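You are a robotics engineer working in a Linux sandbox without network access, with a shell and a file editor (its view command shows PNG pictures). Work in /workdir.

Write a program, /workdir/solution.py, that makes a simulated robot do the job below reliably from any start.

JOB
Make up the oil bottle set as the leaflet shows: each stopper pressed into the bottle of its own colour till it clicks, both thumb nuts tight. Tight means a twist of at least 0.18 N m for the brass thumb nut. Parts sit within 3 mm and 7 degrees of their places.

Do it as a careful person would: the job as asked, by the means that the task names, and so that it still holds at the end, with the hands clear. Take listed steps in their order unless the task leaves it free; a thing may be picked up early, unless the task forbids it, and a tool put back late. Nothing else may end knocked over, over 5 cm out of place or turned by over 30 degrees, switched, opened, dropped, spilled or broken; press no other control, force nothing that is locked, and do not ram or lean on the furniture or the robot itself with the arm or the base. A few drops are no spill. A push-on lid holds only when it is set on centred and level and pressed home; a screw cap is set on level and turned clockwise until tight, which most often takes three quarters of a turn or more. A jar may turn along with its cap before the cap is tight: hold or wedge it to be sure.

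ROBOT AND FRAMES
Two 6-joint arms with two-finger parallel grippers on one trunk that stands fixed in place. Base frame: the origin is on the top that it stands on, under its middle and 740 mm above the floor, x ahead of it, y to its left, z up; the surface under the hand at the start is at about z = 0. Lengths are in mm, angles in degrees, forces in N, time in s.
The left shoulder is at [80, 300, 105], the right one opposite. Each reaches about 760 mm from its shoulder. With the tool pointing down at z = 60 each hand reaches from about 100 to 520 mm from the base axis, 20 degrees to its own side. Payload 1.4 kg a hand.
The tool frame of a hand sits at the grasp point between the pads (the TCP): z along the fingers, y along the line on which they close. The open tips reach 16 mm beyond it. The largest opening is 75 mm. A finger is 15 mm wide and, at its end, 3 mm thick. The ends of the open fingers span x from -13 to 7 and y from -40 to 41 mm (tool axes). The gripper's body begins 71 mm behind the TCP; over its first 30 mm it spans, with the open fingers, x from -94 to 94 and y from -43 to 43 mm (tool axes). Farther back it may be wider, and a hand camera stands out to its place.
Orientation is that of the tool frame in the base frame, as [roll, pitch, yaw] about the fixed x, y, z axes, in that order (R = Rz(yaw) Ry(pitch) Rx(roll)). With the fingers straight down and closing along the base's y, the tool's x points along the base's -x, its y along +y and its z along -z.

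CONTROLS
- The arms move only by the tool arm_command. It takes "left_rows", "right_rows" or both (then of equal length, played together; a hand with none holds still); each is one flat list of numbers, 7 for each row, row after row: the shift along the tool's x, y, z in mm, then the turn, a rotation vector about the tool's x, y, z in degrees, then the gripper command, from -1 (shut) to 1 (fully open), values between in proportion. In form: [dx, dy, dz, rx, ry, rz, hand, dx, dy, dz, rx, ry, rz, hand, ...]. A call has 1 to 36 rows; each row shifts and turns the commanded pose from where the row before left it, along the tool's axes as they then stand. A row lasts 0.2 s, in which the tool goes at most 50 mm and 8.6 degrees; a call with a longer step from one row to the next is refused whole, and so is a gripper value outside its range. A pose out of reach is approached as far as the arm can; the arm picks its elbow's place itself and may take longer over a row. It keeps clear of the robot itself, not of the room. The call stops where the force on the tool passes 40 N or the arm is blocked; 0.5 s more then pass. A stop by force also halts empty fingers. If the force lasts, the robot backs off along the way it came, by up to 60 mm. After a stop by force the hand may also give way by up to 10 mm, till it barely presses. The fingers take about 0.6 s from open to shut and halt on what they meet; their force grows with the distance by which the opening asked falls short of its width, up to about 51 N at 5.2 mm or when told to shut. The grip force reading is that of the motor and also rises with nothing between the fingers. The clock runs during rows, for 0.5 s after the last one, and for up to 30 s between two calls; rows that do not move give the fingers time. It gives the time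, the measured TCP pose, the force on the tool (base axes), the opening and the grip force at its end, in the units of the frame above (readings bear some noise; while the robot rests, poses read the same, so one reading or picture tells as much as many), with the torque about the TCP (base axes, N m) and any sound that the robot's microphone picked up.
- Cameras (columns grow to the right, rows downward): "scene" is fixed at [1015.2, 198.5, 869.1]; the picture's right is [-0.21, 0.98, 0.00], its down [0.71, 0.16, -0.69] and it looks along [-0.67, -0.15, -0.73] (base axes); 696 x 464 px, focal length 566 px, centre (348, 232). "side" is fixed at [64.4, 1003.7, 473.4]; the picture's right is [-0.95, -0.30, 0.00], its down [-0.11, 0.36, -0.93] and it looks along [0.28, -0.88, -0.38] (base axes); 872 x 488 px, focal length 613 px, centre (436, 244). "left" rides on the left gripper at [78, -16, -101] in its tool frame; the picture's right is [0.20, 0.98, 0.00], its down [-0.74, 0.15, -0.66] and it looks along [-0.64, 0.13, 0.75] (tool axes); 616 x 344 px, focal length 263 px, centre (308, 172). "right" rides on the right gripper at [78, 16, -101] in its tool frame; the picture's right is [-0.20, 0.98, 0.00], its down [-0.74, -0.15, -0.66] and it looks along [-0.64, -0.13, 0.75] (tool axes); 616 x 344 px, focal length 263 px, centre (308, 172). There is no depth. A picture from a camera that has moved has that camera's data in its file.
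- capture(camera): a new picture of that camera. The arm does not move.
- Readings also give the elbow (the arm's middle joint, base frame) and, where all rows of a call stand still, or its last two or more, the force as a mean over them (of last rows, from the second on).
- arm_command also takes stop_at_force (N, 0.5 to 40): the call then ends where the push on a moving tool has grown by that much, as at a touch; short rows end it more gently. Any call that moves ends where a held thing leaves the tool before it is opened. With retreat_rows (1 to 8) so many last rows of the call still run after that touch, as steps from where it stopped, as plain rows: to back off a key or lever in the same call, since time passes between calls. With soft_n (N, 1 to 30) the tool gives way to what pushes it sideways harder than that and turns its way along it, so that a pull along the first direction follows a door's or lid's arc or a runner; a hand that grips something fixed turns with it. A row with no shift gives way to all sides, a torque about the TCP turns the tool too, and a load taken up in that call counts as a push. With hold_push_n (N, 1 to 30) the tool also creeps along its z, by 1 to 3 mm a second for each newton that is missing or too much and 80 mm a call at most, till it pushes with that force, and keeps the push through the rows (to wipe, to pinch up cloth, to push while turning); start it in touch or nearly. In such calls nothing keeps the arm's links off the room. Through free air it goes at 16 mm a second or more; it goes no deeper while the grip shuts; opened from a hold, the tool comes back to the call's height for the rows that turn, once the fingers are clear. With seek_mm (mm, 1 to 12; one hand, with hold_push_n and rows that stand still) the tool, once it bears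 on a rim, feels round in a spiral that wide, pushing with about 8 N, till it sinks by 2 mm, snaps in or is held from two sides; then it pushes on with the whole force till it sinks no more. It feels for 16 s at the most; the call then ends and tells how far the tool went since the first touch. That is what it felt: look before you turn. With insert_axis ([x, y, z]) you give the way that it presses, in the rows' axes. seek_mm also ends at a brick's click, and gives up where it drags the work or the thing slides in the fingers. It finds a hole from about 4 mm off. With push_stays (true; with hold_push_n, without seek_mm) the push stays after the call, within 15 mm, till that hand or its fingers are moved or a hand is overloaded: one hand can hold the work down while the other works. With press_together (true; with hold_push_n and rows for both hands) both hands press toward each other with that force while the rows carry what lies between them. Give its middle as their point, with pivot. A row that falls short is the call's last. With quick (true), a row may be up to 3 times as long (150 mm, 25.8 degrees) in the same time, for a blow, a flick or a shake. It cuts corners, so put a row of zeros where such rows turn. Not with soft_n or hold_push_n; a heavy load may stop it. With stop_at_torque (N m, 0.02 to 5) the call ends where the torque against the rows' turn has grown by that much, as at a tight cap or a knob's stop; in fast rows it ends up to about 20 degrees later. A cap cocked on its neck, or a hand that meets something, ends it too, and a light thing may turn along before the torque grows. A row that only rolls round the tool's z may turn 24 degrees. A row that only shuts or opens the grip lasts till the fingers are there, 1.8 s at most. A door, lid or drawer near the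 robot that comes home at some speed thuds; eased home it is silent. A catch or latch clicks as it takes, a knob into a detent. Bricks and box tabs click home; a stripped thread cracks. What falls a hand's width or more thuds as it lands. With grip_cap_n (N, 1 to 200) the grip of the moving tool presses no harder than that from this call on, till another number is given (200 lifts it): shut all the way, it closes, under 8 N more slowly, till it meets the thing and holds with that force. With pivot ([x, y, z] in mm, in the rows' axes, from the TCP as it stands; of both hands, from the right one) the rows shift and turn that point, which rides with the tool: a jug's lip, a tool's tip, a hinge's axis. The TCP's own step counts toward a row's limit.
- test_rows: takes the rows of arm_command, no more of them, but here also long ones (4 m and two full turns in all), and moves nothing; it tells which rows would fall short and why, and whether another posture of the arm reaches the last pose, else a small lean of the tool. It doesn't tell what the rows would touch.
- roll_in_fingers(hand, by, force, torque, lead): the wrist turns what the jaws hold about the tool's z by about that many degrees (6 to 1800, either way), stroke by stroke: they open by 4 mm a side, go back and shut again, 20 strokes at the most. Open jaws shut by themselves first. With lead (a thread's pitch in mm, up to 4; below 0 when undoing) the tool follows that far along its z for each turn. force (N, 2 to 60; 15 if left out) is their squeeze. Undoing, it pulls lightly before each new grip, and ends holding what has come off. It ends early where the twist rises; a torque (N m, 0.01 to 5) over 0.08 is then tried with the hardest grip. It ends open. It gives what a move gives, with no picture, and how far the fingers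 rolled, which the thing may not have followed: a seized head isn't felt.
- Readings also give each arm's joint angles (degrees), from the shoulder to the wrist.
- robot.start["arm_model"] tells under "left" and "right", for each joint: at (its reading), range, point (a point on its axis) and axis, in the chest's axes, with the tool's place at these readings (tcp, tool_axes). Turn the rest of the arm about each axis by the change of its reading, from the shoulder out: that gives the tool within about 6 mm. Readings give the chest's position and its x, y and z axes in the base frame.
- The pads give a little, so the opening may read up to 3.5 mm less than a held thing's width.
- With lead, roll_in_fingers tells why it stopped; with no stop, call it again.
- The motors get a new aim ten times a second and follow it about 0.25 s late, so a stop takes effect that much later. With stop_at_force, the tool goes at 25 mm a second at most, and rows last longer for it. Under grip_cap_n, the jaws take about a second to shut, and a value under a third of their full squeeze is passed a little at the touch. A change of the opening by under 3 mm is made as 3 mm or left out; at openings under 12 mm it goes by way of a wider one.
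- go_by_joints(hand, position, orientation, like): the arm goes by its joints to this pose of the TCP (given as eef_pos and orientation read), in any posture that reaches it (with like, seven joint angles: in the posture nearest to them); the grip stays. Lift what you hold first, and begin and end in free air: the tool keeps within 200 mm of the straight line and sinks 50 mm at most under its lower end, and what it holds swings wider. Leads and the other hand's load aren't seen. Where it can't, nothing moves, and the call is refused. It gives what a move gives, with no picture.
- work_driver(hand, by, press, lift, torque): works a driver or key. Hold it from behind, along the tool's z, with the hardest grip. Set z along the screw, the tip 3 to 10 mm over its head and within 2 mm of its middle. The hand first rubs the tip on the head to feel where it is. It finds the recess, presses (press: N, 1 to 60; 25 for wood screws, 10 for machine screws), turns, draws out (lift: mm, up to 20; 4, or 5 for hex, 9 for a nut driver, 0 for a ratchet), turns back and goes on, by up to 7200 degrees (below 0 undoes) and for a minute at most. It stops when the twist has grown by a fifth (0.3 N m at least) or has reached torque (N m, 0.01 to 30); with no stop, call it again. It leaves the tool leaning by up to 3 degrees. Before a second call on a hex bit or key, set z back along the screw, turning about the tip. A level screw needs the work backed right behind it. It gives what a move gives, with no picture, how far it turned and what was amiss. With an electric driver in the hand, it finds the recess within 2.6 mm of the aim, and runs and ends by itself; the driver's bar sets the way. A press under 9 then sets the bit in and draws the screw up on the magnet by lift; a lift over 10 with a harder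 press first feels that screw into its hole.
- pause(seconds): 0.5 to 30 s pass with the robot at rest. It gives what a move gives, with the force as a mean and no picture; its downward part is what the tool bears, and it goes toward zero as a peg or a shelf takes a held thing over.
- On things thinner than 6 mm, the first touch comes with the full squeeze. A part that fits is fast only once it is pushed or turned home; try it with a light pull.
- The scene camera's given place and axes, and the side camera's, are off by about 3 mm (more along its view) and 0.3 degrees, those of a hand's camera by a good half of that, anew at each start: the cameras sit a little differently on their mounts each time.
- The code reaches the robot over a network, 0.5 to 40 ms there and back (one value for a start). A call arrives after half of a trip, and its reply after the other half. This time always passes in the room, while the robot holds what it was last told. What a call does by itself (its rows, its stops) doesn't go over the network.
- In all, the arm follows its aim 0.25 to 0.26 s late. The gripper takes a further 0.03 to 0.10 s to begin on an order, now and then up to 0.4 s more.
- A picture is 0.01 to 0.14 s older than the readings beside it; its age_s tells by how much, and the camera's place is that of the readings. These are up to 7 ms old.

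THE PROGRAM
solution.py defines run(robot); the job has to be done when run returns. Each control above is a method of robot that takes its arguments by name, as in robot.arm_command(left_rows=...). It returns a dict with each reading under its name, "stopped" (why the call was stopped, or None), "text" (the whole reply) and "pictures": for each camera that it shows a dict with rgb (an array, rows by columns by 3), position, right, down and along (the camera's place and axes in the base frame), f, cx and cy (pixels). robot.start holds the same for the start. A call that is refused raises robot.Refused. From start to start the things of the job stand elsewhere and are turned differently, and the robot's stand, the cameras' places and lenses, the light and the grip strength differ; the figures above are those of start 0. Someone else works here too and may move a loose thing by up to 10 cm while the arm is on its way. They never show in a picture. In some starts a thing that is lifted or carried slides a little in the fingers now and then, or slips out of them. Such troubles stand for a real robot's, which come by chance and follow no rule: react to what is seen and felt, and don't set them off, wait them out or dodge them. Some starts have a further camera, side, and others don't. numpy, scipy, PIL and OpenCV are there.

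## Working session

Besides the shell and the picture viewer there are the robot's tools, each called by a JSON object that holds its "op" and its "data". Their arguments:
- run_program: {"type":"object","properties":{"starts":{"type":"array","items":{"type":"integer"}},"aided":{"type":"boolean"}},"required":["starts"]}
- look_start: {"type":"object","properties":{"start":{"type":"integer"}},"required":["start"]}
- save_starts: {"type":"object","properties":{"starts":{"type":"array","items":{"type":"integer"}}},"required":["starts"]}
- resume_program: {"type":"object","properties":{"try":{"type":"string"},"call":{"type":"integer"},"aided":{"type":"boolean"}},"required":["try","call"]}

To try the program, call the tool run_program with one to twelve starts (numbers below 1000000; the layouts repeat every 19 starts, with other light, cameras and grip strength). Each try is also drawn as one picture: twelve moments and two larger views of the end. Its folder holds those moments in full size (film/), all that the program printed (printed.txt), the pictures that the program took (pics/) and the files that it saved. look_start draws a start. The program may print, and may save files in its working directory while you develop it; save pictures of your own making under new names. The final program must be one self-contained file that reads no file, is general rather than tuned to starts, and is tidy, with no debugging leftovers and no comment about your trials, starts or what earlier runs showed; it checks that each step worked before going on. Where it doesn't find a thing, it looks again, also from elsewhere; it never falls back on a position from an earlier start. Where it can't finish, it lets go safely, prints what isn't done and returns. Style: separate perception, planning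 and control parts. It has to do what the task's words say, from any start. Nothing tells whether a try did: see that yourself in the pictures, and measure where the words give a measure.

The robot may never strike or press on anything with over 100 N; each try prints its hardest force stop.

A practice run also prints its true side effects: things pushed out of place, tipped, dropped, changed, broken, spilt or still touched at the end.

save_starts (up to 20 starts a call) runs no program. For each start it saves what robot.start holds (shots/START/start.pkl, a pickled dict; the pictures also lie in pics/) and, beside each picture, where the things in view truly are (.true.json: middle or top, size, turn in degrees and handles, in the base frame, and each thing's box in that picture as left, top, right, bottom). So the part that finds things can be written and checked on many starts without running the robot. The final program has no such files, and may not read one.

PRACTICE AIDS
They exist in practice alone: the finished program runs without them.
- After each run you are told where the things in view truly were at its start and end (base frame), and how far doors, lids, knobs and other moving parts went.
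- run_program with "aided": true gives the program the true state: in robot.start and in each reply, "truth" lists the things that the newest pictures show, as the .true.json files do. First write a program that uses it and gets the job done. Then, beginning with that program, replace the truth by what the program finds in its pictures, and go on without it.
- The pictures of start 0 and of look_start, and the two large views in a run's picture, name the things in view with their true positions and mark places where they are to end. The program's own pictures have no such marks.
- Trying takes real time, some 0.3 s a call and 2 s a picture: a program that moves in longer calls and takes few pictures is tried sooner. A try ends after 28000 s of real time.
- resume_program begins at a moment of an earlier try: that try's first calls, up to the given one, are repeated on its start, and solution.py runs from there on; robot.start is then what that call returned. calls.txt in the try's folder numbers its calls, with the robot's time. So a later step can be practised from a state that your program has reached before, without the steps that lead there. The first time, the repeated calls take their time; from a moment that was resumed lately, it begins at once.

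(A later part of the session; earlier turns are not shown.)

```bash
cd /workdir && cat src/f_world.py
```

```text
# ======================================================================
# Perception: finding and following the things
# ======================================================================
TABLE_LOW, TABLE_HIGH = np.array([-80, -760]), np.array([640, 760])
GROUND = np.mgrid[-60:661:20, -680:681:20, 8:9].reshape(3, -1).T
PADS = (0, 0, 6)
MAST = chain_of_balls((0, 0, 20), (0, 0, 700), 22, 32) + np.outer(np.arange(22) < 3, (0, 0, 0, 24))


class Thing(Node):
    """A thing on the table.

    found, met: whether it is known where it is, and whether that was known at some time.
    sure, checks: whether it has been seen there from near, and how often that was tried.
    fell: whether it may have toppled, so that it has to be seen anew which way up it lies.
    freedom: the covariance of the way that it can be nudged.
    leeway: how many times that a seat or the fingers allow.
    fumbles: the arms that failed at it, each with the pose of its tool."""

    def __init__(self, belief, name):
        super().__init__(belief, None, np.eye(4), np.zeros((6, 6)))
        self.name, self.kind = name, KINDS[name]
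        self.found = self.met = self.sure = self.fell = False
        self.credit = self.checks = self.leeway = self.bumps = 0
        self.freedom, self.fumbles = np.zeros((6, 6)), []

    def middle(self):
        return carry(self.where(), self.kind.middle)

    def carriers(self):
        """The things that it rests on or in, from the lowest up."""
        return self.parent.carriers() + [self.parent] if isinstance(self.parent, Thing) else []

    def points(self):
        """Some points all over it, in the room."""
        return carry(self.where(), (3 * self.kind.bounds + self.kind.middle) / 4)

    def telling(self, covariance):
        """A covariance without the spin that doesn't show on a round thing."""
        shows = np.array([1, 1, self.kind.turns < 24, 1, 1, 1])
        return covariance * np.outer(shows, shows)

    def theories(self, nudges):
        """What may have become of it: by how many mm it was nudged, how it turned in its own axes
        (or None), and the covariance of that turn."""
        theories = [(nudge, None, 0) for nudge in nudges]
        if self.kind.turns == 4 and self.where()[2, 2] > 0.7 and not self.carriers() and nudges[-1]:
            theories += [(nudges[-1] / 2, turn(2, angle * RAD), spread((0, 0, 7), 0))
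                         for angle in (15, -15, 30, -30, 45)]
        if self.kind.turns == 24 and isinstance(self.parent, Arm) and nudges[-1] > 2:
            pads = inverse(self.pose) @ shift(*PADS)
            theories += [(0.7, pads @ turn(1, angle * RAD) @ inverse(pads),
                          about(PADS, spread((0, 5, 0), (0.7, 0, 0.7)), self.pose))
                         for angle in (12, -12, 24, -24)]
        return theories

    def put(self, parent, pose, covariance, freedom, leeway=10):
        self.belief.reset(self, parent, pose, self.telling(covariance))
        self.found = self.met = self.sure = True
        self.credit, self.freedom, self.leeway, self.bumps = 1.0, self.telling(freedom), leeway, 0


def is_loose(thing):
    """Whether a thing is one of the parts that may stand anywhere on the table."""
    return thing.name.split()[-1] in ("bottle", "collar", "nut", "stopper")


def level_spread(pose, degrees, millimetres):
    """A covariance in a pose's axes, from standard deviations along those of the room."""
    back = adjoint(frame(pose[:3, :3].T))
    return back @ spread(np.array(degrees), np.array(millimetres)) @ back.T


def sliding(pose, degrees=1.0, millimetres=1.0):
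    return level_spread(pose, (0, 0, degrees), (millimetres, millimetres, 0))


def about(point, covariance, pose):
    """A covariance of steps about a point in the tool's axes, in the axes of a held thing."""
    change = adjoint(inverse(pose) @ shift(*point))
    return change @ covariance @ change.T


def on_ground(kind, places, near=None):
    """Which places lie where a kind of thing may stand, or else near a place (x, y, radius)."""
    if near:
        return np.linalg.norm(places[..., :2] - near[:2], axis=-1) < near[2]
    far = TABLE_HIGH + (230 if kind is KINDS["leaflet"] else 0, 0)
    return ((places[..., :2] > TABLE_LOW) & (places[..., :2] < far)).all(-1)


def is_off_robot(places):
    """Which places on the table lie clear of the mast and of the arms' feet."""
    x, y = places[..., 0], places[..., 1]
    return (np.hypot(x, y) > 60) & ((np.abs(x - 60) > 50) | (np.abs(np.abs(y) - 300) > 100))


class World:
    """The robot's picture of its table."""

    def __init__(self, robot):
        self.robot, self.belief = robot, Belief()
        self.arms = {name: Arm(self.belief, name, robot.start) for name in SIDES}
        self.cameras = {name: Camera(self.belief, data, self.arms.get(name))
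                        for name, data in robot.start["pictures"].items()}
        names = ["caddy", "rack", "rest", "block", "leaflet", "pale divider", "dark divider",
                 "handle", *[colour + " bottle" for colour in COLOURS], *["collar"] * 4,
                 *["nut"] * 2, *[colour + " stopper" for colour in COLOURS]]
        self.things = [Thing(self.belief, name) for name in names]
        self.pictures_taken, self.pictures, self.blanks = 0, [], []
        self.coverage, self.dividers_told = np.zeros(len(GROUND)), False

    def __getitem__(self, name):
        return self.named(name)[0]

    def named(self, name):
        return [thing for thing in self.things if thing.name == name]

    def known(self):
        return [thing for thing in self.things
                if thing.found and all(carrier.found for carrier in thing.carriers())]

    def riders(self, thing):
        return [other for other in self.things if other.found and thing in other.carriers()]

    def partner(self, arm):
        return next(other for other in self.arms.values() if other is not arm)

    def read(self, readings):
        for arm in self.arms.values():
            arm.read(readings)

    def fence(self):
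        """The corners of the ground that the arms stay over: a little more than the things surely
        take up, as a wall may stand beside them."""
        things = [thing for thing in self.known() if thing.name != "leaflet"]
        places = [(580, -300), (0, 0)] + [thing.middle()[:2] for thing in things if thing.sure]
        low, high = np.min(places, 0), np.max(places, 0)
        centre = (low[1] + max([0] + [thing.middle()[1] for thing in things])) / 2
        return (-220, min(low[1] - 130, centre - 590)), (high[0] + 70, max(high[1], 600) + 150)

    def robot_balls(self, arm, joints=None):
        middles, radii = arm_balls(arm.side, arm.bent(arm.joints if joints is None else joints),
                                   hand_balls(arm.side, round(arm.opening)))
        return np.c_[middles, radii]

    def photograph(self, name):
        camera = self.cameras[name]
        picture = camera.develop(self.robot.capture(camera=name)["pictures"][name])
        balls = np.vstack([MAST] + [
            self.robot_balls(arm)[:LINK_COUNT - 4 if arm is camera.parent else None]
            for arm in self.arms.values()])
        picture.balls = np.c_[carry(inverse(camera.where()), balls[:, :3]), 0.85 * balls[:, 3]]
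        self.pictures_taken += 1
        return picture

    def faces(self, name, thing, reach=np.inf):
        """Whether a thing lies within a camera's picture, and no farther off than so much."""
        camera = self.cameras[name]
        points = carry(inverse(camera.where()), thing.points())
        return Lens(camera.data, []).shows(points).any() and np.linalg.norm(points.mean(0)) < reach

    def scenery(self, picture, but=()):
        """The kinds of the known things and their poses in a picture's axes."""
        back = inverse(picture.camera.where())
        return [(thing.kind, back @ thing.where()) for thing in self.known() if thing not in but]

    def register(self, picture):
        """Brings a poorly known camera pose near the truth by all known things at once."""
        pose, covariance = self.belief.expect(None, picture.camera)
        if np.trace(covariance[:3, :3]) < (0.9 * RAD) ** 2:
            return
        seen = self.scenery(picture)
        whole = Contour(picture, KINDS["nut"].shape, shift(z=-100))
        for kind, place in seen:
            others = [other for other in seen if other[1] is not place]
            whole.absorb(Contour(picture, kind.shape, place, others, int(kind.size / 2)), place)
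        if len(whole) > 80:
            found, score = search(whole, np.eye(4), covariance, 3000)
            fit = Fit(whole, found, np.eye(4), covariance, (5, 4, 3))
            if score > 0.35:
                step = step_between(fit.pose, np.eye(4))
                rough = fit.information / 30
                self.belief.observe(None, picture.camera, nudged(pose, step), rough)

    def contour(self, picture, thing, pose):
        """What a picture should show of a thing at a pose in the camera's axes."""
        riders, change = self.riders(thing), pose @ inverse(thing.where())
        others = [(rider.kind, change @ rider.where()) for rider in riders]
        return Contour(picture, thing.kind.shape, pose,
                       others + self.scenery(picture, [thing, *riders]))

    def view_of(self, picture, thing):
        """A thing's contour where it is expected, or None if the picture shows too little of it."""
        contour = self.contour(picture, thing, self.belief.between(picture.camera, thing)[0])
        if len(contour) < 20:
            return None
        close = np.linalg.norm(carry(contour.pose, contour.points), axis=1).min() < 170
        return contour if contour.share > 0.12 or close and thing.name == "caddy" else None

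    def measure(self, contour, thing, nudge):
        """Fits a thing to a picture and takes that in.  Gives the fit, or None if it is poor."""
        picture = contour.picture
        pose, covariance = self.belief.expect(picture.camera, thing)
        if not contour.suits(pose):
            contour = self.contour(picture, thing, pose)
        if len(contour) >= 20:
            start = search(contour, pose, covariance, 1200 + int(60 * nudge))[0]
            if not contour.suits(start):
                contour = self.contour(picture, thing, start)
        if len(contour) < 20:
            return None
        fit = Fit(contour, start, pose, covariance)
        needs_paint = nudge or not isinstance(thing.parent, Arm)
        if fit.merit() < 0.5 or fit.length < 9 + nudge or needs_paint and fit.painted() < 0.15:
            return None
        thing.sure |= picture.can_verify(thing) and contour.share > 0.3
        held = thing.parent is not None and thing.parent is picture.camera.parent
        self.belief.observe(picture.camera, thing, *fit.measurement(0.02 * held))
        return fit

    def follow(self, pictures, thing, nudges=(0, 3)):
        """Fits a known thing to pictures of one moment, if need be allowing that it was nudged by
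        some mm.  For each picture it gives the fit, False where the thing doesn't show as it
        should, or None without a good view."""
        views = [view for view in (self.view_of(picture, thing) for picture in pictures) if view]
        verdicts = dict.fromkeys(pictures)
        if isinstance(thing.parent, Arm):
            views.sort(key=lambda view: (view.picture.is_far_from(thing),
                                         view.picture.camera.parent is thing.parent))
        if not views:
            return verdicts
        share = max(view.share for view in views)
        weights = np.sqrt([view.length() for view in views])
        weights /= weights.sum()
        leeway = np.inf if thing.parent is None else thing.leeway
        if thing.parent and all(view.picture.is_far_from(thing) for view in views):
            leeway = 0
        nudges = sorted({min(nudge, leeway, np.inf if share > 0.12 else 2) for nudge in nudges})
        inertia = 0.12 * weights.max() ** 2 * bool(thing.parent or share < 0.3)
        faith = 0.3 if thing.bumps > 1 else 1
        best = before = self.belief.snapshot()
        merit, found = 0.5, [None] * len(views)
        for nudge, change, looseness in thing.theories(nudges):
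            cost = faith * (0.06 * np.log1p(nudge) + 0.05 * (change is not None)
                            + inertia * bool(nudge))
            if merit + cost > 0.9 or merit > 0.9 - faith * (0.12 + inertia):
                continue
            if change is not None:
                self.belief.recast(thing, change)
            self.belief.loosen(thing, thing.freedom * (nudge ** 2 + 0.003) + looseness)
            fits = [self.measure(view, thing, nudge) for view in views]
            worth = weights @ [fit.merit() if fit else 0.35 for fit in fits] - cost
            if any(fits) and (worth > merit or not cost):
                best, merit, found = self.belief.snapshot(), max(worth, merit), fits
            self.belief.restore(before)
        self.belief.restore(best)
        for view, fit in zip(views, found):
            verdicts[view.picture] = fit or (False if view.share > 0.45 else None)
            if fit and thing.name == "rack":
                self.tell_dividers(view.picture)
        return verdicts

    def tone_of(self, picture, thing, points):
        """The median tone at points in a thing's axes; NaN if too few of them show."""
        points = carry(self.belief.between(picture.camera, thing)[0], points)
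        points = points[picture.shows(points) & unhidden(points, self.scenery(picture, [thing]))]
        if len(points) < 6:
            return np.full(3, np.nan)
        return np.median(sample(picture.tones(), picture.project(points)[None])[0], 0)

    def tell_dividers(self, picture):
        """Turns the rack round if the divider that was taken for the pale one looks the darker."""
        rack, dividers = self["rack"], [self["pale divider"], self["dark divider"]]
        if all(divider.found and divider.parent is rack and divider.pose[2, 2] > 0.9
               for divider in dividers):
            points = [(x, 0, z) for x in (-54, -42, -30, -18, 18, 30, 42, 54) for z in (42, 48, 54)]
            pale, dark = (self.tone_of(picture, divider, points)[0] for divider in dividers)
            self.dividers_told |= abs(pale - dark) > 0.35
            if dark - pale > 0.35:
                say("rack turned round", dark - pale)
                self.belief.recast(rack, turn(2, np.pi))
                self.note_load(rack)

    def steady(self, picture, but, count):
        """Steadies a camera's pose by some large things that stand in its picture."""
        self.register(picture)
        back, sizes = inverse(picture.camera.where()), {}
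        for thing in self.known():
            points = carry(back @ thing.where(), (thing.kind.bounds + thing.kind.middle) / 2)
            if thing not in but and thing.parent is None and thing.name != "leaflet":
                sizes[thing] = (picture.shows(points).mean() * thing.kind.size
< truncated lines 293-322 >
...ollow(
                [picture for picture, fit in base.items()
                 if fit or fit is None and not picture.is_far_from(thing)], thing, nudges)
            for picture, fit in verdicts[thing].items():
                if fit is False and thing.parent is None and any(verdicts[thing].values()):
                    verdicts[thing][picture] = self.reorient(picture, [thing], 1)
        self.verdicts = verdicts
        return [max(fits.values(), key=lambda fit: fit.matched if fit else -(fit is None),
                    default=None) for fits in verdicts.values()]

    def guesses(self, picture, kind, shape, rest, near):
        """Poses, in the room, at which a kind of thing roughly matches a picture; best first."""
        camera, (mark, paint) = picture.camera.where(), kind.mark
        blur = 2 if kind.size < 100 else 4
        painted = picture.blurred(paint, blur)[::blur + 1, ::blur + 1].T > 0.2
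        pixels = np.argwhere(painted) * (blur + 1)
        rays = picture.rays(pixels) @ camera[:3, :3].T
        mark = carry(rest, mark)
        places = camera[:3, 3] + rays * (mark[2] - camera[2, 3]) / np.minimum(rays[:, 2:], -1e-3)
        keep = on_ground(kind, places, near)
        back, others = inverse(camera), self.scenery(picture)
        keep[keep] = picture.shows(carry(back, places[keep]))
        keep[keep] = unhidden(carry(back, places[keep]), others)
        places, tiles = places[keep], pixels[keep] // (24 * blur) @ (1, 100)
        yaws = np.arange(0, kind.period(rest), 30 if blur == 2 else 12) * RAD
        if kind is KINDS["leaflet"]:
            yaws = np.arange(-126, -50, 6) * RAD
        found = []
        for tile in np.unique(tiles):
            best = (0.15, None)
            for yaw in yaws:
                poses = moved(turn(2, yaw) @ moved(rest, -mark), places[tiles == tile])
                contour = Contour(picture, shape, back @ poses[len(poses) // 2], most=50)
                if contour.share > 0.3:
                    scores = contour.scores(back @ poses, blur) * contour.share ** 0.3
                    best = max(best, (scores.max(), poses[scores.argmax()]),
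                               key=lambda item: item[0])
            if best[1] is not None:
                found.append(best)
        return [pose for _, pose in sorted(found, key=lambda item: -item[0])]

    def find(self, picture, name, near=None):
        """Looks over a picture, or near a place (x, y, radius), for missing things of a name."""
        missing, kind = [thing for thing in self.named(name) if not thing.found], KINDS[name]
        if not missing:
            return
        camera, doubt = self.belief.expect(None, picture.camera)
        riders = [(rider.kind, inverse(missing[0].where()) @ rider.where())
                  for rider in self.riders(missing[0])]
        shape, fits = kind.shape, []
        if not missing[0].met or len(riders) == len(kind.carries):
            shape, riders = kind.loaded, []
        upset = any(thing.fell or thing.met and (kind.is_upset(thing.pose) or not near)
                    for thing in missing)
        for rest, odds in zip(kind.rests, kind.odds):
            if kind.is_upset(rest) and not upset:
                continue
            for guess in self.guesses(picture, kind, shape, rest, near)[:len(missing) + 3]:
                pose = inverse(camera) @ guess
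                back = adjoint(inverse(pose))
                wide = sliding(guess, 10 if kind.size < 100 else 5, 6) + back @ doubt @ back.T
                start = search(Contour(picture, shape, pose), pose, wide)[0]
                others = self.scenery(picture) + [(rider, start @ place) for rider, place in riders]
                contour = Contour(picture, shape, start, others)
                if len(contour) > 20 and contour.share > (0.2 if riders else 0.35):
                    fit = Fit(contour, start, pose, wide)
                    score = contour.scores(fit.pose[None], 1)[0]
                    if (fit.matched > 0.6 and fit.painted() > 0.35 and score > 0.5
                            and fit.length > 10):
                        fits.append((odds * score * fit.matched * contour.share ** 0.3, guess, fit))
        for _, guess, fit in sorted(fits, key=lambda item: -item[0]):
            place = camera @ fit.pose
            refuted = fit.pose[2, 3] > 470 and any(
                blank == name and np.linalg.norm(place[:2, 3] - at[:2]) < 18
                for blank, at in self.blanks)
            if (missing and not refuted and self.is_vacant(kind, place)
                    and (near or on_ground(kind, place[:3, 3]))):
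                missing.sort(key=lambda thing: np.linalg.norm(thing.middle() - place[:3, 3]))
                self.admit(missing.pop(0), guess, picture, fit)

    def is_vacant(self, kind, pose):
        points = carry(pose, np.vstack([kind.middles, (kind.bounds + kind.middle) / 2]))
        points = np.vstack([points, (*carry(pose, kind.middle)[:2], 4)])
        return (is_off_robot(pose[:3, 3])
                and all(thing.kind.distance(carry(inverse(thing.where()), points)).min() > -1
                        for thing in self.known()))

    def admit(self, thing, guess, picture, fit):
        """Takes a thing that was found, and what it carries, into the filter."""
        tipped, before, met = guess[2, 2] < 0.99, thing.where(), thing.met
        doubt = level_spread(guess, 0.5 if tipped else 0.05, 0.3 if tipped else 0.05)
        thing.put(None, guess, sliding(guess, 30, 50) + doubt, sliding(guess, 50 / thing.kind.size))
        self.belief.observe(picture.camera, thing, *fit.measurement())
        thing.sure, thing.checks = picture.can_verify(thing), 0
        two_ways = thing.kind.turns == 2 or len(self.riders(thing)) < len(thing.kind.carries)
        if not met:
            self.note_load(thing)
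        elif two_ways and dot(before[:3, 0], thing.pose[:3, 0]) < 0:
            self.belief.recast(thing, turn(2, np.pi))
        if thing.name == "rack":
            self.dividers_told = False
            self.tell_dividers(picture)

    def note_load(self, thing):
        """Notes that a thing carries the parts that it is meant for."""
        for name, at in thing.kind.carries:
            self[name].put(thing, shift(*at), spread((1.5, 0.1, 0.4), (0.8, 0.6, 0.2)),
                           spread((1, 0.1, 0.3), (1, 0.5, 0.1)))

    def lose(self, thing):
        """Notes that a thing isn't where it was taken to be; it stays an obstacle on the table."""
        thing.found, thing.fell = False, thing.fell or thing.parent is not None
        self.belief.hand_over(thing, None)
        if thing.fell:
            thing.pose = moved(thing.pose, -UP * carry(thing.pose, thing.kind.bounds)[:, 2].min())
        self.coverage *= ramp(np.linalg.norm(GROUND - thing.middle(), axis=1), 120, 400)

    def refute(self, thing):
        """Gives up a thing whose place is bare; pictures from afar won't put it there again."""
        self.blanks.append((thing.name, thing.where()[:3, 3]))
        self.lose(thing)
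        thing.met = thing.sure or not is_loose(thing)

    def note_grasp(self, arm, thing, hold):
        """Notes that the fingers centre a thing and turn it square to them as they shut."""
        before, thing.fell = self.belief.between(arm, thing)[0], False
        spins = thing.kind.turns > 2 and abs(hold[2, 1]) < 0.5
        if spins:
            hold = turn(2, yaw_of(inverse(before) @ inverse(hold))) @ hold
        step = step_between(np.eye(4), before @ hold) * (0, 1, 0, 1, 0, 1)
        pose = nudged(np.eye(4), step) @ inverse(hold)
        doubt = about(PADS, spread((0.8, 2, 0.8), (1.2, 0.5, 1.2)), pose)
        freedom = spread((0.2, 1, 0.2), (0.25, 0.1, 0.25))
        for way in arm.where()[2, :3], pose[:3, 2]:
            freedom[3:, 3:] += 0.3 * np.outer(*[way * (1, 0, 1)] * 2)
        thing.put(arm, pose, doubt + spread((0, 0, 3 * spins), 0), about(PADS, freedom, pose))

    def note_touch(self, arm):
        """Allows for what gives way when an arm bears down on something."""
        arm.strain(1.5)

    def note_bump(self, thing, seat):
        """Allows for what may shift when a held thing bears on the rim of a seat."""
        thing.bumps += 1
        self.belief.loosen(thing, thing.freedom * 0.5)
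        self.belief.loosen(seat.support, seat.support.freedom * 0.1)

    def note_inside(self, thing, seat):
        """Notes that a held thing is within its play of a seat, sideways."""
        pose = self.belief.between(seat.support, thing)[0]
        pose[:2, 3], thing.bumps = seat.pose[:2, 3], 0
        self.belief.observe(seat.support, thing, pose,
                            level_spread(pose, 0, (1, 1, 0)) / (0.3 + 0.7 * seat.play) ** 2)

    def note_release(self, thing, seat, spin):
        """Notes that a thing lies in a seat, turned so about its own z."""
        pose = seat.pose @ spin
        loose = sliding(pose, 60 * seat.play / thing.kind.size, seat.play)
        tipping = level_spread(pose, (0.3, 0.3, 0), (0.3, 0.3, 0.6))
        if seat.support is None:
            self.belief.hand_over(thing, None)
            change = step_between(pose, thing.pose)
            turned = np.arctan2(dot(change[:3], pose[2, :3]), 1)
            pose = frame(turn(2, turned)[:3, :3] @ pose[:3, :3], (*thing.pose[:2, 3], pose[2, 3]))
            thing.put(None, pose, loose + tipping * 0.1, sliding(pose, 50 / thing.kind.size))
            thing.fell |= abs(thing.kind.nearest_rest(pose)[2, 2] - pose[2, 2]) > 0.05
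        elif seat.support.name == "rack":
            thing.put(seat.support, pose, spread(2, 2), spread(0.7, 0.7))
        else:
            thing.put(seat.support, pose, loose + tipping * 0.2, loose, 1)

    def note_turn(self, nut, seat, angle):
        """Notes that a nut was turned down its thread."""
        left = nut.pose[2, 3] - seat.pose[2, 3] + THREAD_LENGTH
        nut.pose = nut.pose @ shift(z=-np.clip(left, 0, THREAD_PITCH * angle / (2 * np.pi)))
        self.belief.loosen(nut, spread(0, (0, 0, 0.3)))

    def judge(self, picture, thing, fit):
        """Keeps count of how often a thing was seen and missed, and gives it up if need be.
        A miss counts for less where the thing would cover few pixels."""
        if fit:
            thing.credit = min(thing.credit + 1, 3)
        elif fit is False and picture.can_verify(thing) and not thing.sure:
            self.refute(thing)
        elif fit is False:
            thing.credit -= 1.2 * ramp(thing.kind.size / picture.grain(thing), 12, 30)
            if thing.credit < 0:
                self.lose(thing)

    def recheck(self, name, thing, extras=2):
        """Looks at a thing on the table from near, and afresh round it if it doesn't show as it
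        should.  Tells whether it is found; None without a good view."""
        fit = self.look([name], thing, extras=extras, nudges=(0, 3, 10))[0]
        if fit is None or fit and fit.matched > 0.75 and not thing.fell:
            return fit and True
        thing.found = False
        self.find(self.pictures[0], thing.name, (*thing.middle()[:2], 25 if fit else 140))
        if not thing.found and not fit:
            self.refute(thing)
        thing.found |= bool(fit)
        return thing.found

    def find_in_seat(self, picture, seat):
        """Tries whether a missing thing lies in the seat to which it was last brought."""
        thing, before = seat.holder, self.belief.snapshot()
        self.note_release(thing, seat, seat.spin)
        self.note_turn(thing, seat, 2 * np.pi * seat.turned)
        self.belief.loosen(thing, spread(0, (0, 0, 2.5)))
        fit = not picture.is_far_from(thing) and self.follow([picture], thing, (0, 1))[picture]
        say("in seat?", thing.name, fit and (round(fit.matched, 2), round(fit.painted(), 2)))
        if not (fit and fit.matched > 0.7 and fit.painted() > 0.35):
            self.belief.restore(before)

    def inspect(self, name, seats=()):
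        """Takes a picture, checks all known things in it and looks for the missing ones, in the
        seats and on the table.  A thing that is hidden under its load is judged by that."""
        self.look([name], extras=3)
        picture, fits = self.pictures[0], {}
        for thing in self.known():
            base = (thing.carriers() + [thing])[0]
            vouches = base is thing or base.found and not base.sure and fits.get(base) is None
            if vouches or fits.get(base):
                nudges = (0, 3, 12, 45) if thing.kind.size > 150 else (0, 3)
                fits[thing] = self.follow([picture], thing, nudges)[picture]
                if vouches and base.parent is None:
                    self.judge(picture, base, fits[thing])
        for seat in seats:
            if seat.is_in_doubt() and fits.get(self["caddy"]) and seat.support in self.known():
                self.find_in_seat(picture, seat)
        for thing in {thing.name: thing for thing in self.things}.values():
            if thing.met or thing.name not in ("pale divider", "dark divider", "handle"):
                self.find(picture, thing.name)
        seen = carry(inverse(picture.camera.where()), GROUND)
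        sharpness = np.minimum(picture.focal / np.linalg.norm(seen, axis=1), 1) ** 2
        self.coverage += sharpness * (picture.shows(seen) & unhidden(seen, self.scenery(picture)))
        return picture

    def unseen_place(self):
        """The middle of the part of the table where missing things most likely lie."""
        likely = np.exp(-((np.abs(GROUND[:, :2] - (340, 0)) / (330, 600)) ** 4).sum(1))
        for thing in self.things:
            if thing.met and not thing.found:
                away = np.linalg.norm((GROUND - thing.middle())[:, :2], axis=1)
                likely += 8 * np.exp(-(away / 90) ** 2)
        for thing in self.known():
            likely *= thing.kind.distance(carry(inverse(thing.where()), GROUND)) > 4
        likely *= np.exp(-4 * self.coverage) * is_off_robot(GROUND)
        nearness = np.exp(-(cdist(GROUND, GROUND) / 90) ** 2)
        weights = likely * nearness[(nearness @ likely).argmax()]
        return GROUND[np.argsort(-weights)[:14]]

    def label_votes(self, picture):
        """Above zero if the picture shows the caddy's label along its -y, below zero along +y."""
        caddy, votes = self["caddy"], 0.0
        pose = self.belief.between(picture.camera, caddy)[0]
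        for side in (-1, 1):
            if dot(unit(carry(pose, (0, 68.5 * side, 26))), pose[:3, 1] * side) < -0.2:
                label, wall = (
                    self.tone_of(picture, caddy,
                                 [(x, 68.5 * side, z) for x in xs for z in (23, 26, 29)])
                    for xs in ((-15, -9, -3, 3, 9, 15), (-46, -40, -34, 34, 40, 46)))
                redness = (label - wall) @ (0, 1, 0.5)
                votes -= side * np.nan_to_num(np.clip((redness - 0.2) / 0.15, -1, 1))
        return votes
```

```bash
cd /workdir && sed -n 288,326p src/f_world.py; cat src/j_job.py
```

```text
        back, sizes = inverse(picture.camera.where()), {}
        for thing in self.known():
            points = carry(back @ thing.where(), (thing.kind.bounds + thing.kind.middle) / 2)
            if thing not in but and thing.parent is None and thing.name != "leaflet":
                sizes[thing] = (picture.shows(points).mean() * thing.kind.size
                                / np.linalg.norm(points[0]))
        marks = [thing for thing in sorted(sizes, key=sizes.get, reverse=True)
                 if sizes[thing] > 0.1]
        fits = [self.follow([picture], thing, (0,))[picture] for thing in marks[:count]]
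        if False in fits and not any(fits):
            self.reorient(picture, marks[:3], 2)

    def reorient(self, picture, things, needed):
        """Fits things that don't show as they should, allowing that a hand's camera lies farther
        off than was thought.  Gives the first one's fit, or False if too few of them fit well."""
        arm, before = picture.camera.parent, self.belief.snapshot()
        if arm and len(things) >= needed:
            self.belief.loosen(arm, 0.15 * arm.prior)
            self.register(picture)
            fits = [self.follow([picture], thing, (0,))[picture] for thing in things]
            say("reorient", arm.name, [(thing.name, fit and round(fit.matched, 2)) for thing, fit in zip(things, fits)])
            if sum(bool(fit) and fit.matched > 0.72 for fit in fits) >= needed:
                return fits[0]
            self.belief.restore(before)
        return False

    def look(self, names, *focus, extras=2, nudges=(0, 3)):
        """Takes pictures with these cameras and follows some things in them.  Gives for each thing
        its best fit, False if it is missing, or None if no camera has a good view of it."""
        self.pictures, verdicts = [self.photograph(name) for name in names], {}
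        for picture in self.pictures:
            self.steady(picture, focus, extras)
        for thing in focus:
            base = verdicts.get((thing.carriers() or [None])[0], dict.fromkeys(self.pictures, True))
            verdicts[thing] = self.follow(
                [picture for picture, fit in base.items()
                 if fit or fit is None and not picture.is_far_from(thing)], thing, nudges)
            for picture, fit in verdicts[thing].items():
                if fit is False and thing.parent is None and any(verdicts[thing].values()):
# ======================================================================
# Control: moving about, taking and setting down
# ======================================================================
PRESSES = (11, 15, 19, 23, 27, 31)


class Worker:
    """One arm with its hand and camera, and the simple things that it can do.

    low: whether the hand is down at its work.
    clumsy: whether it holds a thing so badly that this is best put down and taken anew."""

    def __init__(self, robot, world, arm, crew):
        self.world, self.arm, self.crew = world, arm, crew
        self.hand, self.low = Hand(robot, world, arm), False
        self.origin, self.width, self.clumsy = None, None, False

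    def partner(self):
        return self.crew[self.world.partner(self.arm)]

    def load(self):
        return next((thing for thing in self.world.known() if thing.parent is self.arm), None)

    def go(self, goal, width=None):
        """Goes to joint angles by a free way, after the other arm has parked."""
        self.partner().park()
        self.move(goal, width)

    def park(self):
        if joint_distance(self.arm.joints, parking(self.arm.side)) > 3 * RAD:
            self.move(parking(self.arm.side))

    def move(self, goal, width=None):
        """Goes to joint angles by a free way, and opens the fingers there."""
        space = Planner(self.world).space(self.arm, self.arm.opening, self.load(), True,
                                          [self.world.partner(self.arm).joints])
        way = find_way(space, self.hand.joints(), goal) if joint_room(goal) > -0.5 * RAD else None
        if way is None:
            raise NoWay("no free way for the %s arm" % self.arm.name)
        self.hand.travel(way, 0.7 if self.load() else 1.0)
        if width and width != self.hand.width:
            self.hand.grip(width)

    def up(self, tool):
        return UP if self.load() else way_up(tool)

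    def over(self, tool, least, most):
        """The joint angles that hold the tool as high over a pose as is handy."""
        heights = np.linspace(most, least, 8)
        joints = self.arm.joints_to(moved(tool, np.outer(heights, self.up(tool))))
        return joints[np.argmax(np.minimum(joint_room(joints), 1.5 * RAD))]

    def line(self, tool, start, end, step):
        """The joint angles, a row apart, on the way up through a tool pose."""
        heights = np.linspace(start, end, int(abs(end - start) / step) + 2)[1:]
        joints = self.arm.joints_to(moved(tool, np.outer(heights, self.up(tool))))
        joints = joints[joint_room(joints) > -1.5 * RAD]
        if not len(joints):
            raise Setback("that is out of the %s arm's reach" % self.arm.name)
        return within_range(joints, 0.3 * RAD)

    def hover(self, tool, height):
        self.hand.settle(self.line(tool, height + 1, height, 9)[-1])

    def rise(self, least, most):
        """Lifts the tool."""
        tool, self.low = self.arm.where(), False
        top = np.linalg.norm((self.arm.tool_at(self.over(tool, least, most)) - tool)[:3, 3])
        self.hand.glide(self.line(tool, 0, np.nan_to_num(top, nan=least), 6), shake=0.8)

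    def sight(self, *things, nudges=(0, 3, 10), everywhere=False):
        """Looks at things through the cameras that are near them, and through the others if one
        isn't seen.  Gives for each a fit, False if it is missing, or None without a good view."""
        world, own = self.world, self.arm.name
        names = [name for name in world.cameras if name != own and world.faces(name, things[-1])]
        near = [own] + [name for name in names if everywhere or world.faces(name, things[-1], 420)]
        far, extras = [name for name in names if name not in near], max(0, 3 - len(things))
        fits = world.look(near, *things, extras=extras, nudges=nudges)
        if far and not all(fits):
            others = world.look(far, *things, extras=extras, nudges=nudges)
            fits = [fit if fit or other is None else other for fit, other in zip(fits, others)]
        return fits

    def watch(self, points, postures):
        """Takes the idle hand's camera to where it sees the other hand's work from the side."""
        goal = Planner(self.world).vantage(self.arm, points, postures)
        if goal is not None:
            with contextlib.suppress(NoWay):
                self.move(goal, 75)

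    def view(self, points, near, distance, **wishes):
        """Takes the hand's camera to where it sees these points; tells whether it could."""
        held, planner = self.load(), Planner(self.world)
        space = planner.space(self.arm, self.arm.opening if held else 75, held, True)
        goal = planner.viewpoint(space, points, near, distance, **wishes)
        if goal is not None:
            self.go(goal, None if held else 75)
        return goal is not None

    def examine(self, thing, near):
        """Has a close look at a thing from a little way off these joint angles."""
        axis = thing.where()[:3, 2] * (1, 1, 0)
        if not self.view(thing.points(), near, 170 + thing.kind.size / 2, shunned=axis):
            return
        world, family = self.world, [*thing.carriers(), thing]
        if len(family) == 1 and thing.kind.size < 150:
            if world.recheck(self.arm.name, thing) is not False:
                return
        elif self.sight(*family, nudges=(0, 3, 12, 45))[-1]:
            return
        elif len(family) > 1:
            fit = world.look([self.arm.name], *family)[-1]
            world.judge(world.pictures[0], thing, fit)
        raise Setback("the %s isn't where it was" % thing.name)

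    def reach(self, move):
        """Brings the open fingers round a thing; gives the tool's pose in the thing's axes."""
        self.hand.clicked = False
        try:
            return self.approach(move)
        except Setback:
            move.thing.fumbles.append((self.arm, move.thing.where() @ move.hold))
            raise

    def approach(self, move):
        arm, thing, hand = self.arm, move.thing, self.hand
        lift, first = grasps_of(thing.name).lift, thing.where()

        def tool():
            spin = yaw_of(inverse(thing.where()) @ first) if thing.kind.turns == 4 else 0
            return thing.where() @ turn(2, spin) @ move.hold

        hand.grip(move.width + 2 * move.spare)
        self.go(self.over(tool(), lift, lift + 20))
        for attempt in range(4):
            if not self.sight(*thing.carriers()[-1:], thing)[-1]:
                if thing.parent is None and is_loose(thing):
                    self.world.recheck(arm.name, thing)
                raise Setback("the %s isn't where it was" % thing.name)
            aside = np.cross((tool() - arm.where())[:3, 3], self.up(tool()))
            if attempt and np.linalg.norm(aside) < 1.5:
                break
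            self.hover(tool(), lift - 4)
        self.low, self.width = True, move.width
        hand.glide(self.line(tool(), lift - 4, 0, 4), shake=1.0)
        self.world.look([arm.name], thing, extras=1)
        self.close_in(tool(), thing)
        return inverse(thing.where()) @ tool()

    def close_in(self, tool, thing):
        """Goes the last bit to a tool pose.  The table may hold a slanting hand up by its lower
        finger; the hand gets deeper with the fingers less open."""
        arm, up = self.arm, way_up(tool)
        balls = hand_balls(arm.side, round(arm.opening))
        sunk = max(0, (balls[:, 3] - carry(tool, balls[:, :3])[:, 2]).max())
        if np.linalg.norm((tool - arm.where())[:3, 3]) > 1.5:
            if sunk > 3:
                self.hand.grip(self.width + 4)
            self.hand.settle(self.line(tool, 1, 0, 9)[-1], strength=0.7)
        off = (arm.where() - tool)[:3, 3]
        say("  off", off, "sunk %.1f" % sunk)
        off -= up / up[2] * np.clip(off[2], 0, 1.3 * sunk)
        if np.linalg.norm(off / (4, 4, 7.5)) > 1:
            raise Setback("the %s hand doesn't get to the %s" % (arm.name, thing.name))

    def take(self, move):
        """Picks a thing up."""
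        thing, lift = move.thing, grasps_of(move.thing.name).lift
        hold = self.reach(move)
        self.origin = thing.parent, thing.pose, thing.freedom
        self.clumsy = step_between(self.arm.where(), thing.where() @ hold)[5] > 7
        self.world.note_grasp(self.arm, thing, hold)
        self.hand.grip(0)
        say("gripped", thing.name, "opening", self.arm.opening)
        self.hand.weight = thing.kind.weight
        self.rise(lift, lift + 15)
        self.check_hold(thing)

    def holds(self):
        return -4.5 < self.arm.opening - self.width < 5

    def check_hold(self, thing, *others, everywhere=False, slip=7):
        """Measures a held thing, which may have slipped by some mm, and other things beside it."""
        if not self.holds():
            raise Setback("the %s isn't in the fingers" % thing.name)
        seen = self.sight(*others, thing, nudges=(0, 2, slip), everywhere=everywhere)
        if others and not any(seen[:-1]):
            raise Setback("the %s isn't where it was" % others[-1].name)

    def open_up(self):
        self.hand.weight = 0.0
        self.hand.glide(self.hand.joints()[None], shake=0.7)
        self.hand.grip(self.width + 2 * NARROW + 1)

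    def let_go(self, seat):
        """Opens the fingers and notes the thing as lying in its seat."""
        self.open_up()
        self.world.note_release(seat.holder, seat, seat.spin)

    def withdraw(self):
        """Makes ready for a new attempt: notes what has left the fingers and lifts the hand."""
        thing = self.load()
        if thing and not self.holds():
            self.hand.weight = 0.0
            thing.fumbles.append((self.arm, self.arm.where()))
            parent, pose, freedom = self.origin
            if parent and np.linalg.norm((parent.where() @ pose - thing.where())[:2, 3]) < 15:
                thing.put(parent, pose, 9 * freedom, freedom)
            else:
                self.world.lose(thing)
        if self.low:
            if not self.load():
                self.open_up()
            self.rise(30, 65)

    def press(self):
        """Presses down what the fingers hold, harder stroke by stroke; tells whether it clicked."""
        stroke = np.array([0.25, 0.5, 0.75, 0.92, 1, 1, 1, 0.7, 0.35, 0])
        joints = np.tile(self.hand.joints(), (len(stroke), 1))
        with contextlib.suppress(Setback):
            for force in PRESSES:
                if not self.hand.clicked:
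                    self.hand.glide(joints, shake=0.5, push=force * stroke)
                    say("  pressed", force, self.hand.clicked, self.arm.reading[:3, 3], self.arm.force)
        return self.hand.clicked


class Screwing:
    """Turns a nut clockwise on its stud, the hand swinging round it stroke by stroke."""

    TIGHT, PUSH = 0.18, 8.0

    def __init__(self, worker, seat, move, span):
        self.worker, self.arm, self.hand = worker, worker.arm, worker.hand
        self.seat, self.move, self.span, self.nut = seat, move, span, move.thing

    def joints(self, start, end):
        angles = np.linspace(start, end, int(abs(end - start) / (7.5 * RAD)) + 2)[1:]
        tools = self.nut.where() @ turn(2, -angles) @ self.move.hold
        return within_range(self.arm.joints_to(tools))

    def grip(self, force):
        self.hand.grip(0, force)
        if not self.worker.holds():
            raise Setback("the nut isn't in the fingers")

    def run_down(self, angle):
        """One stroke with a light grip, which slips once the nut is down."""
        self.grip(LIGHT_GRIP)
        self.hand.glide(self.joints(0, angle), shake=0.4, push=1.5)
        self.swing_back(angle)

    def tighten(self):
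        """One stroke with a hard grip, in short steps, bearing down so that the caddy stays put.
        Gives the angle turned, or None once the nut has borne well over the twist that makes it
        tight: briefly a lot more, or somewhat more for long."""
        self.grip(HARDEST_GRIP)
        angle, strained, twists = 0.0, 0.0, [0.0] * 4
        while angle < self.span - 3 * RAD:
            step = (3 if twists[-1] < 0.7 * self.TIGHT else 1.5) * RAD
            angle += step
            twists.append(self.hand.twist(self.joints(angle, angle)[0], self.PUSH))
            say("   twist %.1f T %.2f" % (angle / RAD, twists[-1]), self.arm.force, probe(self))
            borne = np.mean(twists[-4:]) / self.TIGHT
            strained += step * (borne > 1.35)
            if borne > 1.8 or min(twists[-2:]) > 2.3 * self.TIGHT or strained > 30 * RAD:
                return None
        return angle

    def swing_back(self, angle):
        world, nut, move = self.worker.world, self.nut, self.move
        self.hand.glide(self.joints(angle, angle), shake=0.4)
        self.hand.grip(move.width + 2 * move.spare)
        self.seat.turned += angle / (2 * np.pi)
        world.note_turn(nut, self.seat, angle)
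        self.hand.glide(self.joints(angle, 0), shake=0.8)
        if not self.worker.sight(world["caddy"], world["handle"], nut, nudges=(0, 3))[-1]:
            raise Setback("the nut isn't where it was")
        say("  stroke %.1f" % self.seat.turned, nut.pose[:3, 3], world["handle"].pose[:3, 3])
        if np.linalg.norm((nut.where() @ move.hold - self.arm.where())[:3, 3]) > 1.5:
            self.hand.settle(self.joints(0, 0)[0], strength=0.7)

    def carry_out(self):
        """Tells whether the nut came tight."""
        self.worker.reach(self.move)
        while (left := THREAD_LENGTH / THREAD_PITCH - self.seat.turned) > 0.06:
            self.run_down(min(self.span, 2 * np.pi * left))
        for _ in range(int(4 * np.pi / self.span) + 1):
            angle = self.tighten()
            if angle is None:
                return True
            self.swing_back(angle)
        return False


class Insertion:
    """Brings a held thing down into its seat, by eye and by feel."""

    PECKS = 14

    def __init__(self, worker, thing, seat, spin):
        self.worker, self.world, self.arm, self.hand = worker, worker.world, worker.arm, worker.hand
        self.thing, self.seat, self.spin, self.aside = thing, seat, spin, np.eye(4)
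        support = seat.support
        self.supports = [*support.carriers(), support, *seat.beside] if support else []
        self.planned = self.tool()

    def goal(self):
        return self.seat.place() @ self.aside @ self.spin

    def tool(self):
        return self.goal() @ inverse(self.thing.pose)

    def above(self):
        return self.worker.over(self.tool(), self.seat.lift, self.seat.lift + 18)

    def offsets(self):
        """How far points all over the thing lie from where they are to go."""
        points = self.thing.points()
        return points - carry(self.goal() @ inverse(self.thing.where()), points)

    def height(self):
        return self.offsets()[:, 2].mean()

    def miss(self):
        return np.linalg.norm(self.offsets()[:, :2], axis=1).max()

    def look(self, **options):
        self.worker.check_hold(self.thing, *self.supports, **options)
        say("   miss", step_between(self.goal(), self.thing.where()) * DEG, "F", self.arm.force)
        turned = np.linalg.norm(step_between(self.planned, self.tool())[:3])
        if self.seat.support and turned > 9 * RAD:
            raise Setback("the %s has turned in the fingers" % self.thing.name)

    def call_witness(self):
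        """Has the other hand's camera watch, as one camera tells little about depth."""
        gate = self.seat.gates[0]
        postures = self.arm.joints_to(moved(self.tool(), np.outer((gate + 4, 0, gate + 50), UP)))
        if not np.isfinite(postures[0]).all():
            return
        postures = postures[np.isfinite(postures).all(1)]
        if self.seat.is_pressed():
            postures = np.vstack([postures, self.hand.led(postures[:2], PRESSES[-1])])
        points = self.thing.points() - self.offsets()
        points = np.vstack([points + (gate + 4) * UP, points[::2] + (gate - 10) * UP])
        self.worker.partner().watch(points, postures)

    def lower(self, end, step):
        self.hand.glide(self.worker.line(self.tool(), self.height(), end, step))

    def align(self, height):
        for _ in range(3):
            self.worker.hover(self.tool(), height)
            self.look()
            if self.miss() < self.seat.play + 0.5:
                break

    def pattern(self, number):
        """How far aside to aim in this try: not at all at first, then along a widening spiral."""
        radius = (self.seat.play + 0.4) * np.sqrt(max(number - 1, 0))
        twist = np.sin(4.1 * number) * radius / self.thing.kind.size * (self.thing.kind.turns < 24)
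        return shift(radius * np.cos(2.4 * number), radius * np.sin(2.4 * number)) @ turn(2, twist)

    def pass_gate(self, gate):
        """Gets the thing past one rim.  Where it bears on it, it is lifted and aimed anew."""
        over = gate + 4
        for number in range(self.PECKS):
            if not over - 1.5 < self.height() < over + 5:
                self.lower(over, 5)
            self.aside = self.pattern(number)
            if number or gate == self.seat.gates[0]:
                self.align(over)
            self.lower(max(gate - 9, -2), 1.3)
            self.world.note_touch(self.arm)
            if self.height() < gate - 5:
                self.look()
            say("  gate", gate, number, "height %.1f" % self.height())
            if self.height() < gate - 5:
                self.aside = np.eye(4)
                return self.world.note_inside(self.thing, self.seat)
            over = np.clip(self.height(), gate, gate + 6) + 4
            self.world.note_bump(self.thing, self.seat)
        self.worker.clumsy = True
        raise Setback("the %s doesn't go in" % self.thing.name)

    def carry_out(self):
        self.worker.go(self.above())
        self.seat.assign(self.thing, self.spin)
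        if self.seat.gates:
            self.call_witness()
        self.look(everywhere=bool(self.supports))
        self.worker.low = True
        for gate in self.seat.gates:
            self.pass_gate(gate)
        rests = self.seat.support and not self.seat.early
        self.lower(self.seat.early - (4.5 if rests else 2), 3.5)
        self.world.note_touch(self.arm)
        self.look(slip=2 if self.seat.is_pressed() else 7)
        height = self.height() - self.seat.early
        say("  down %.1f" % height)
        if height > 7 or rests and (height < -3 or self.miss() > 5):
            self.worker.clumsy = self.thing.fell = True
            raise Setback("the %s doesn't come to rest in its place" % self.thing.name)
```

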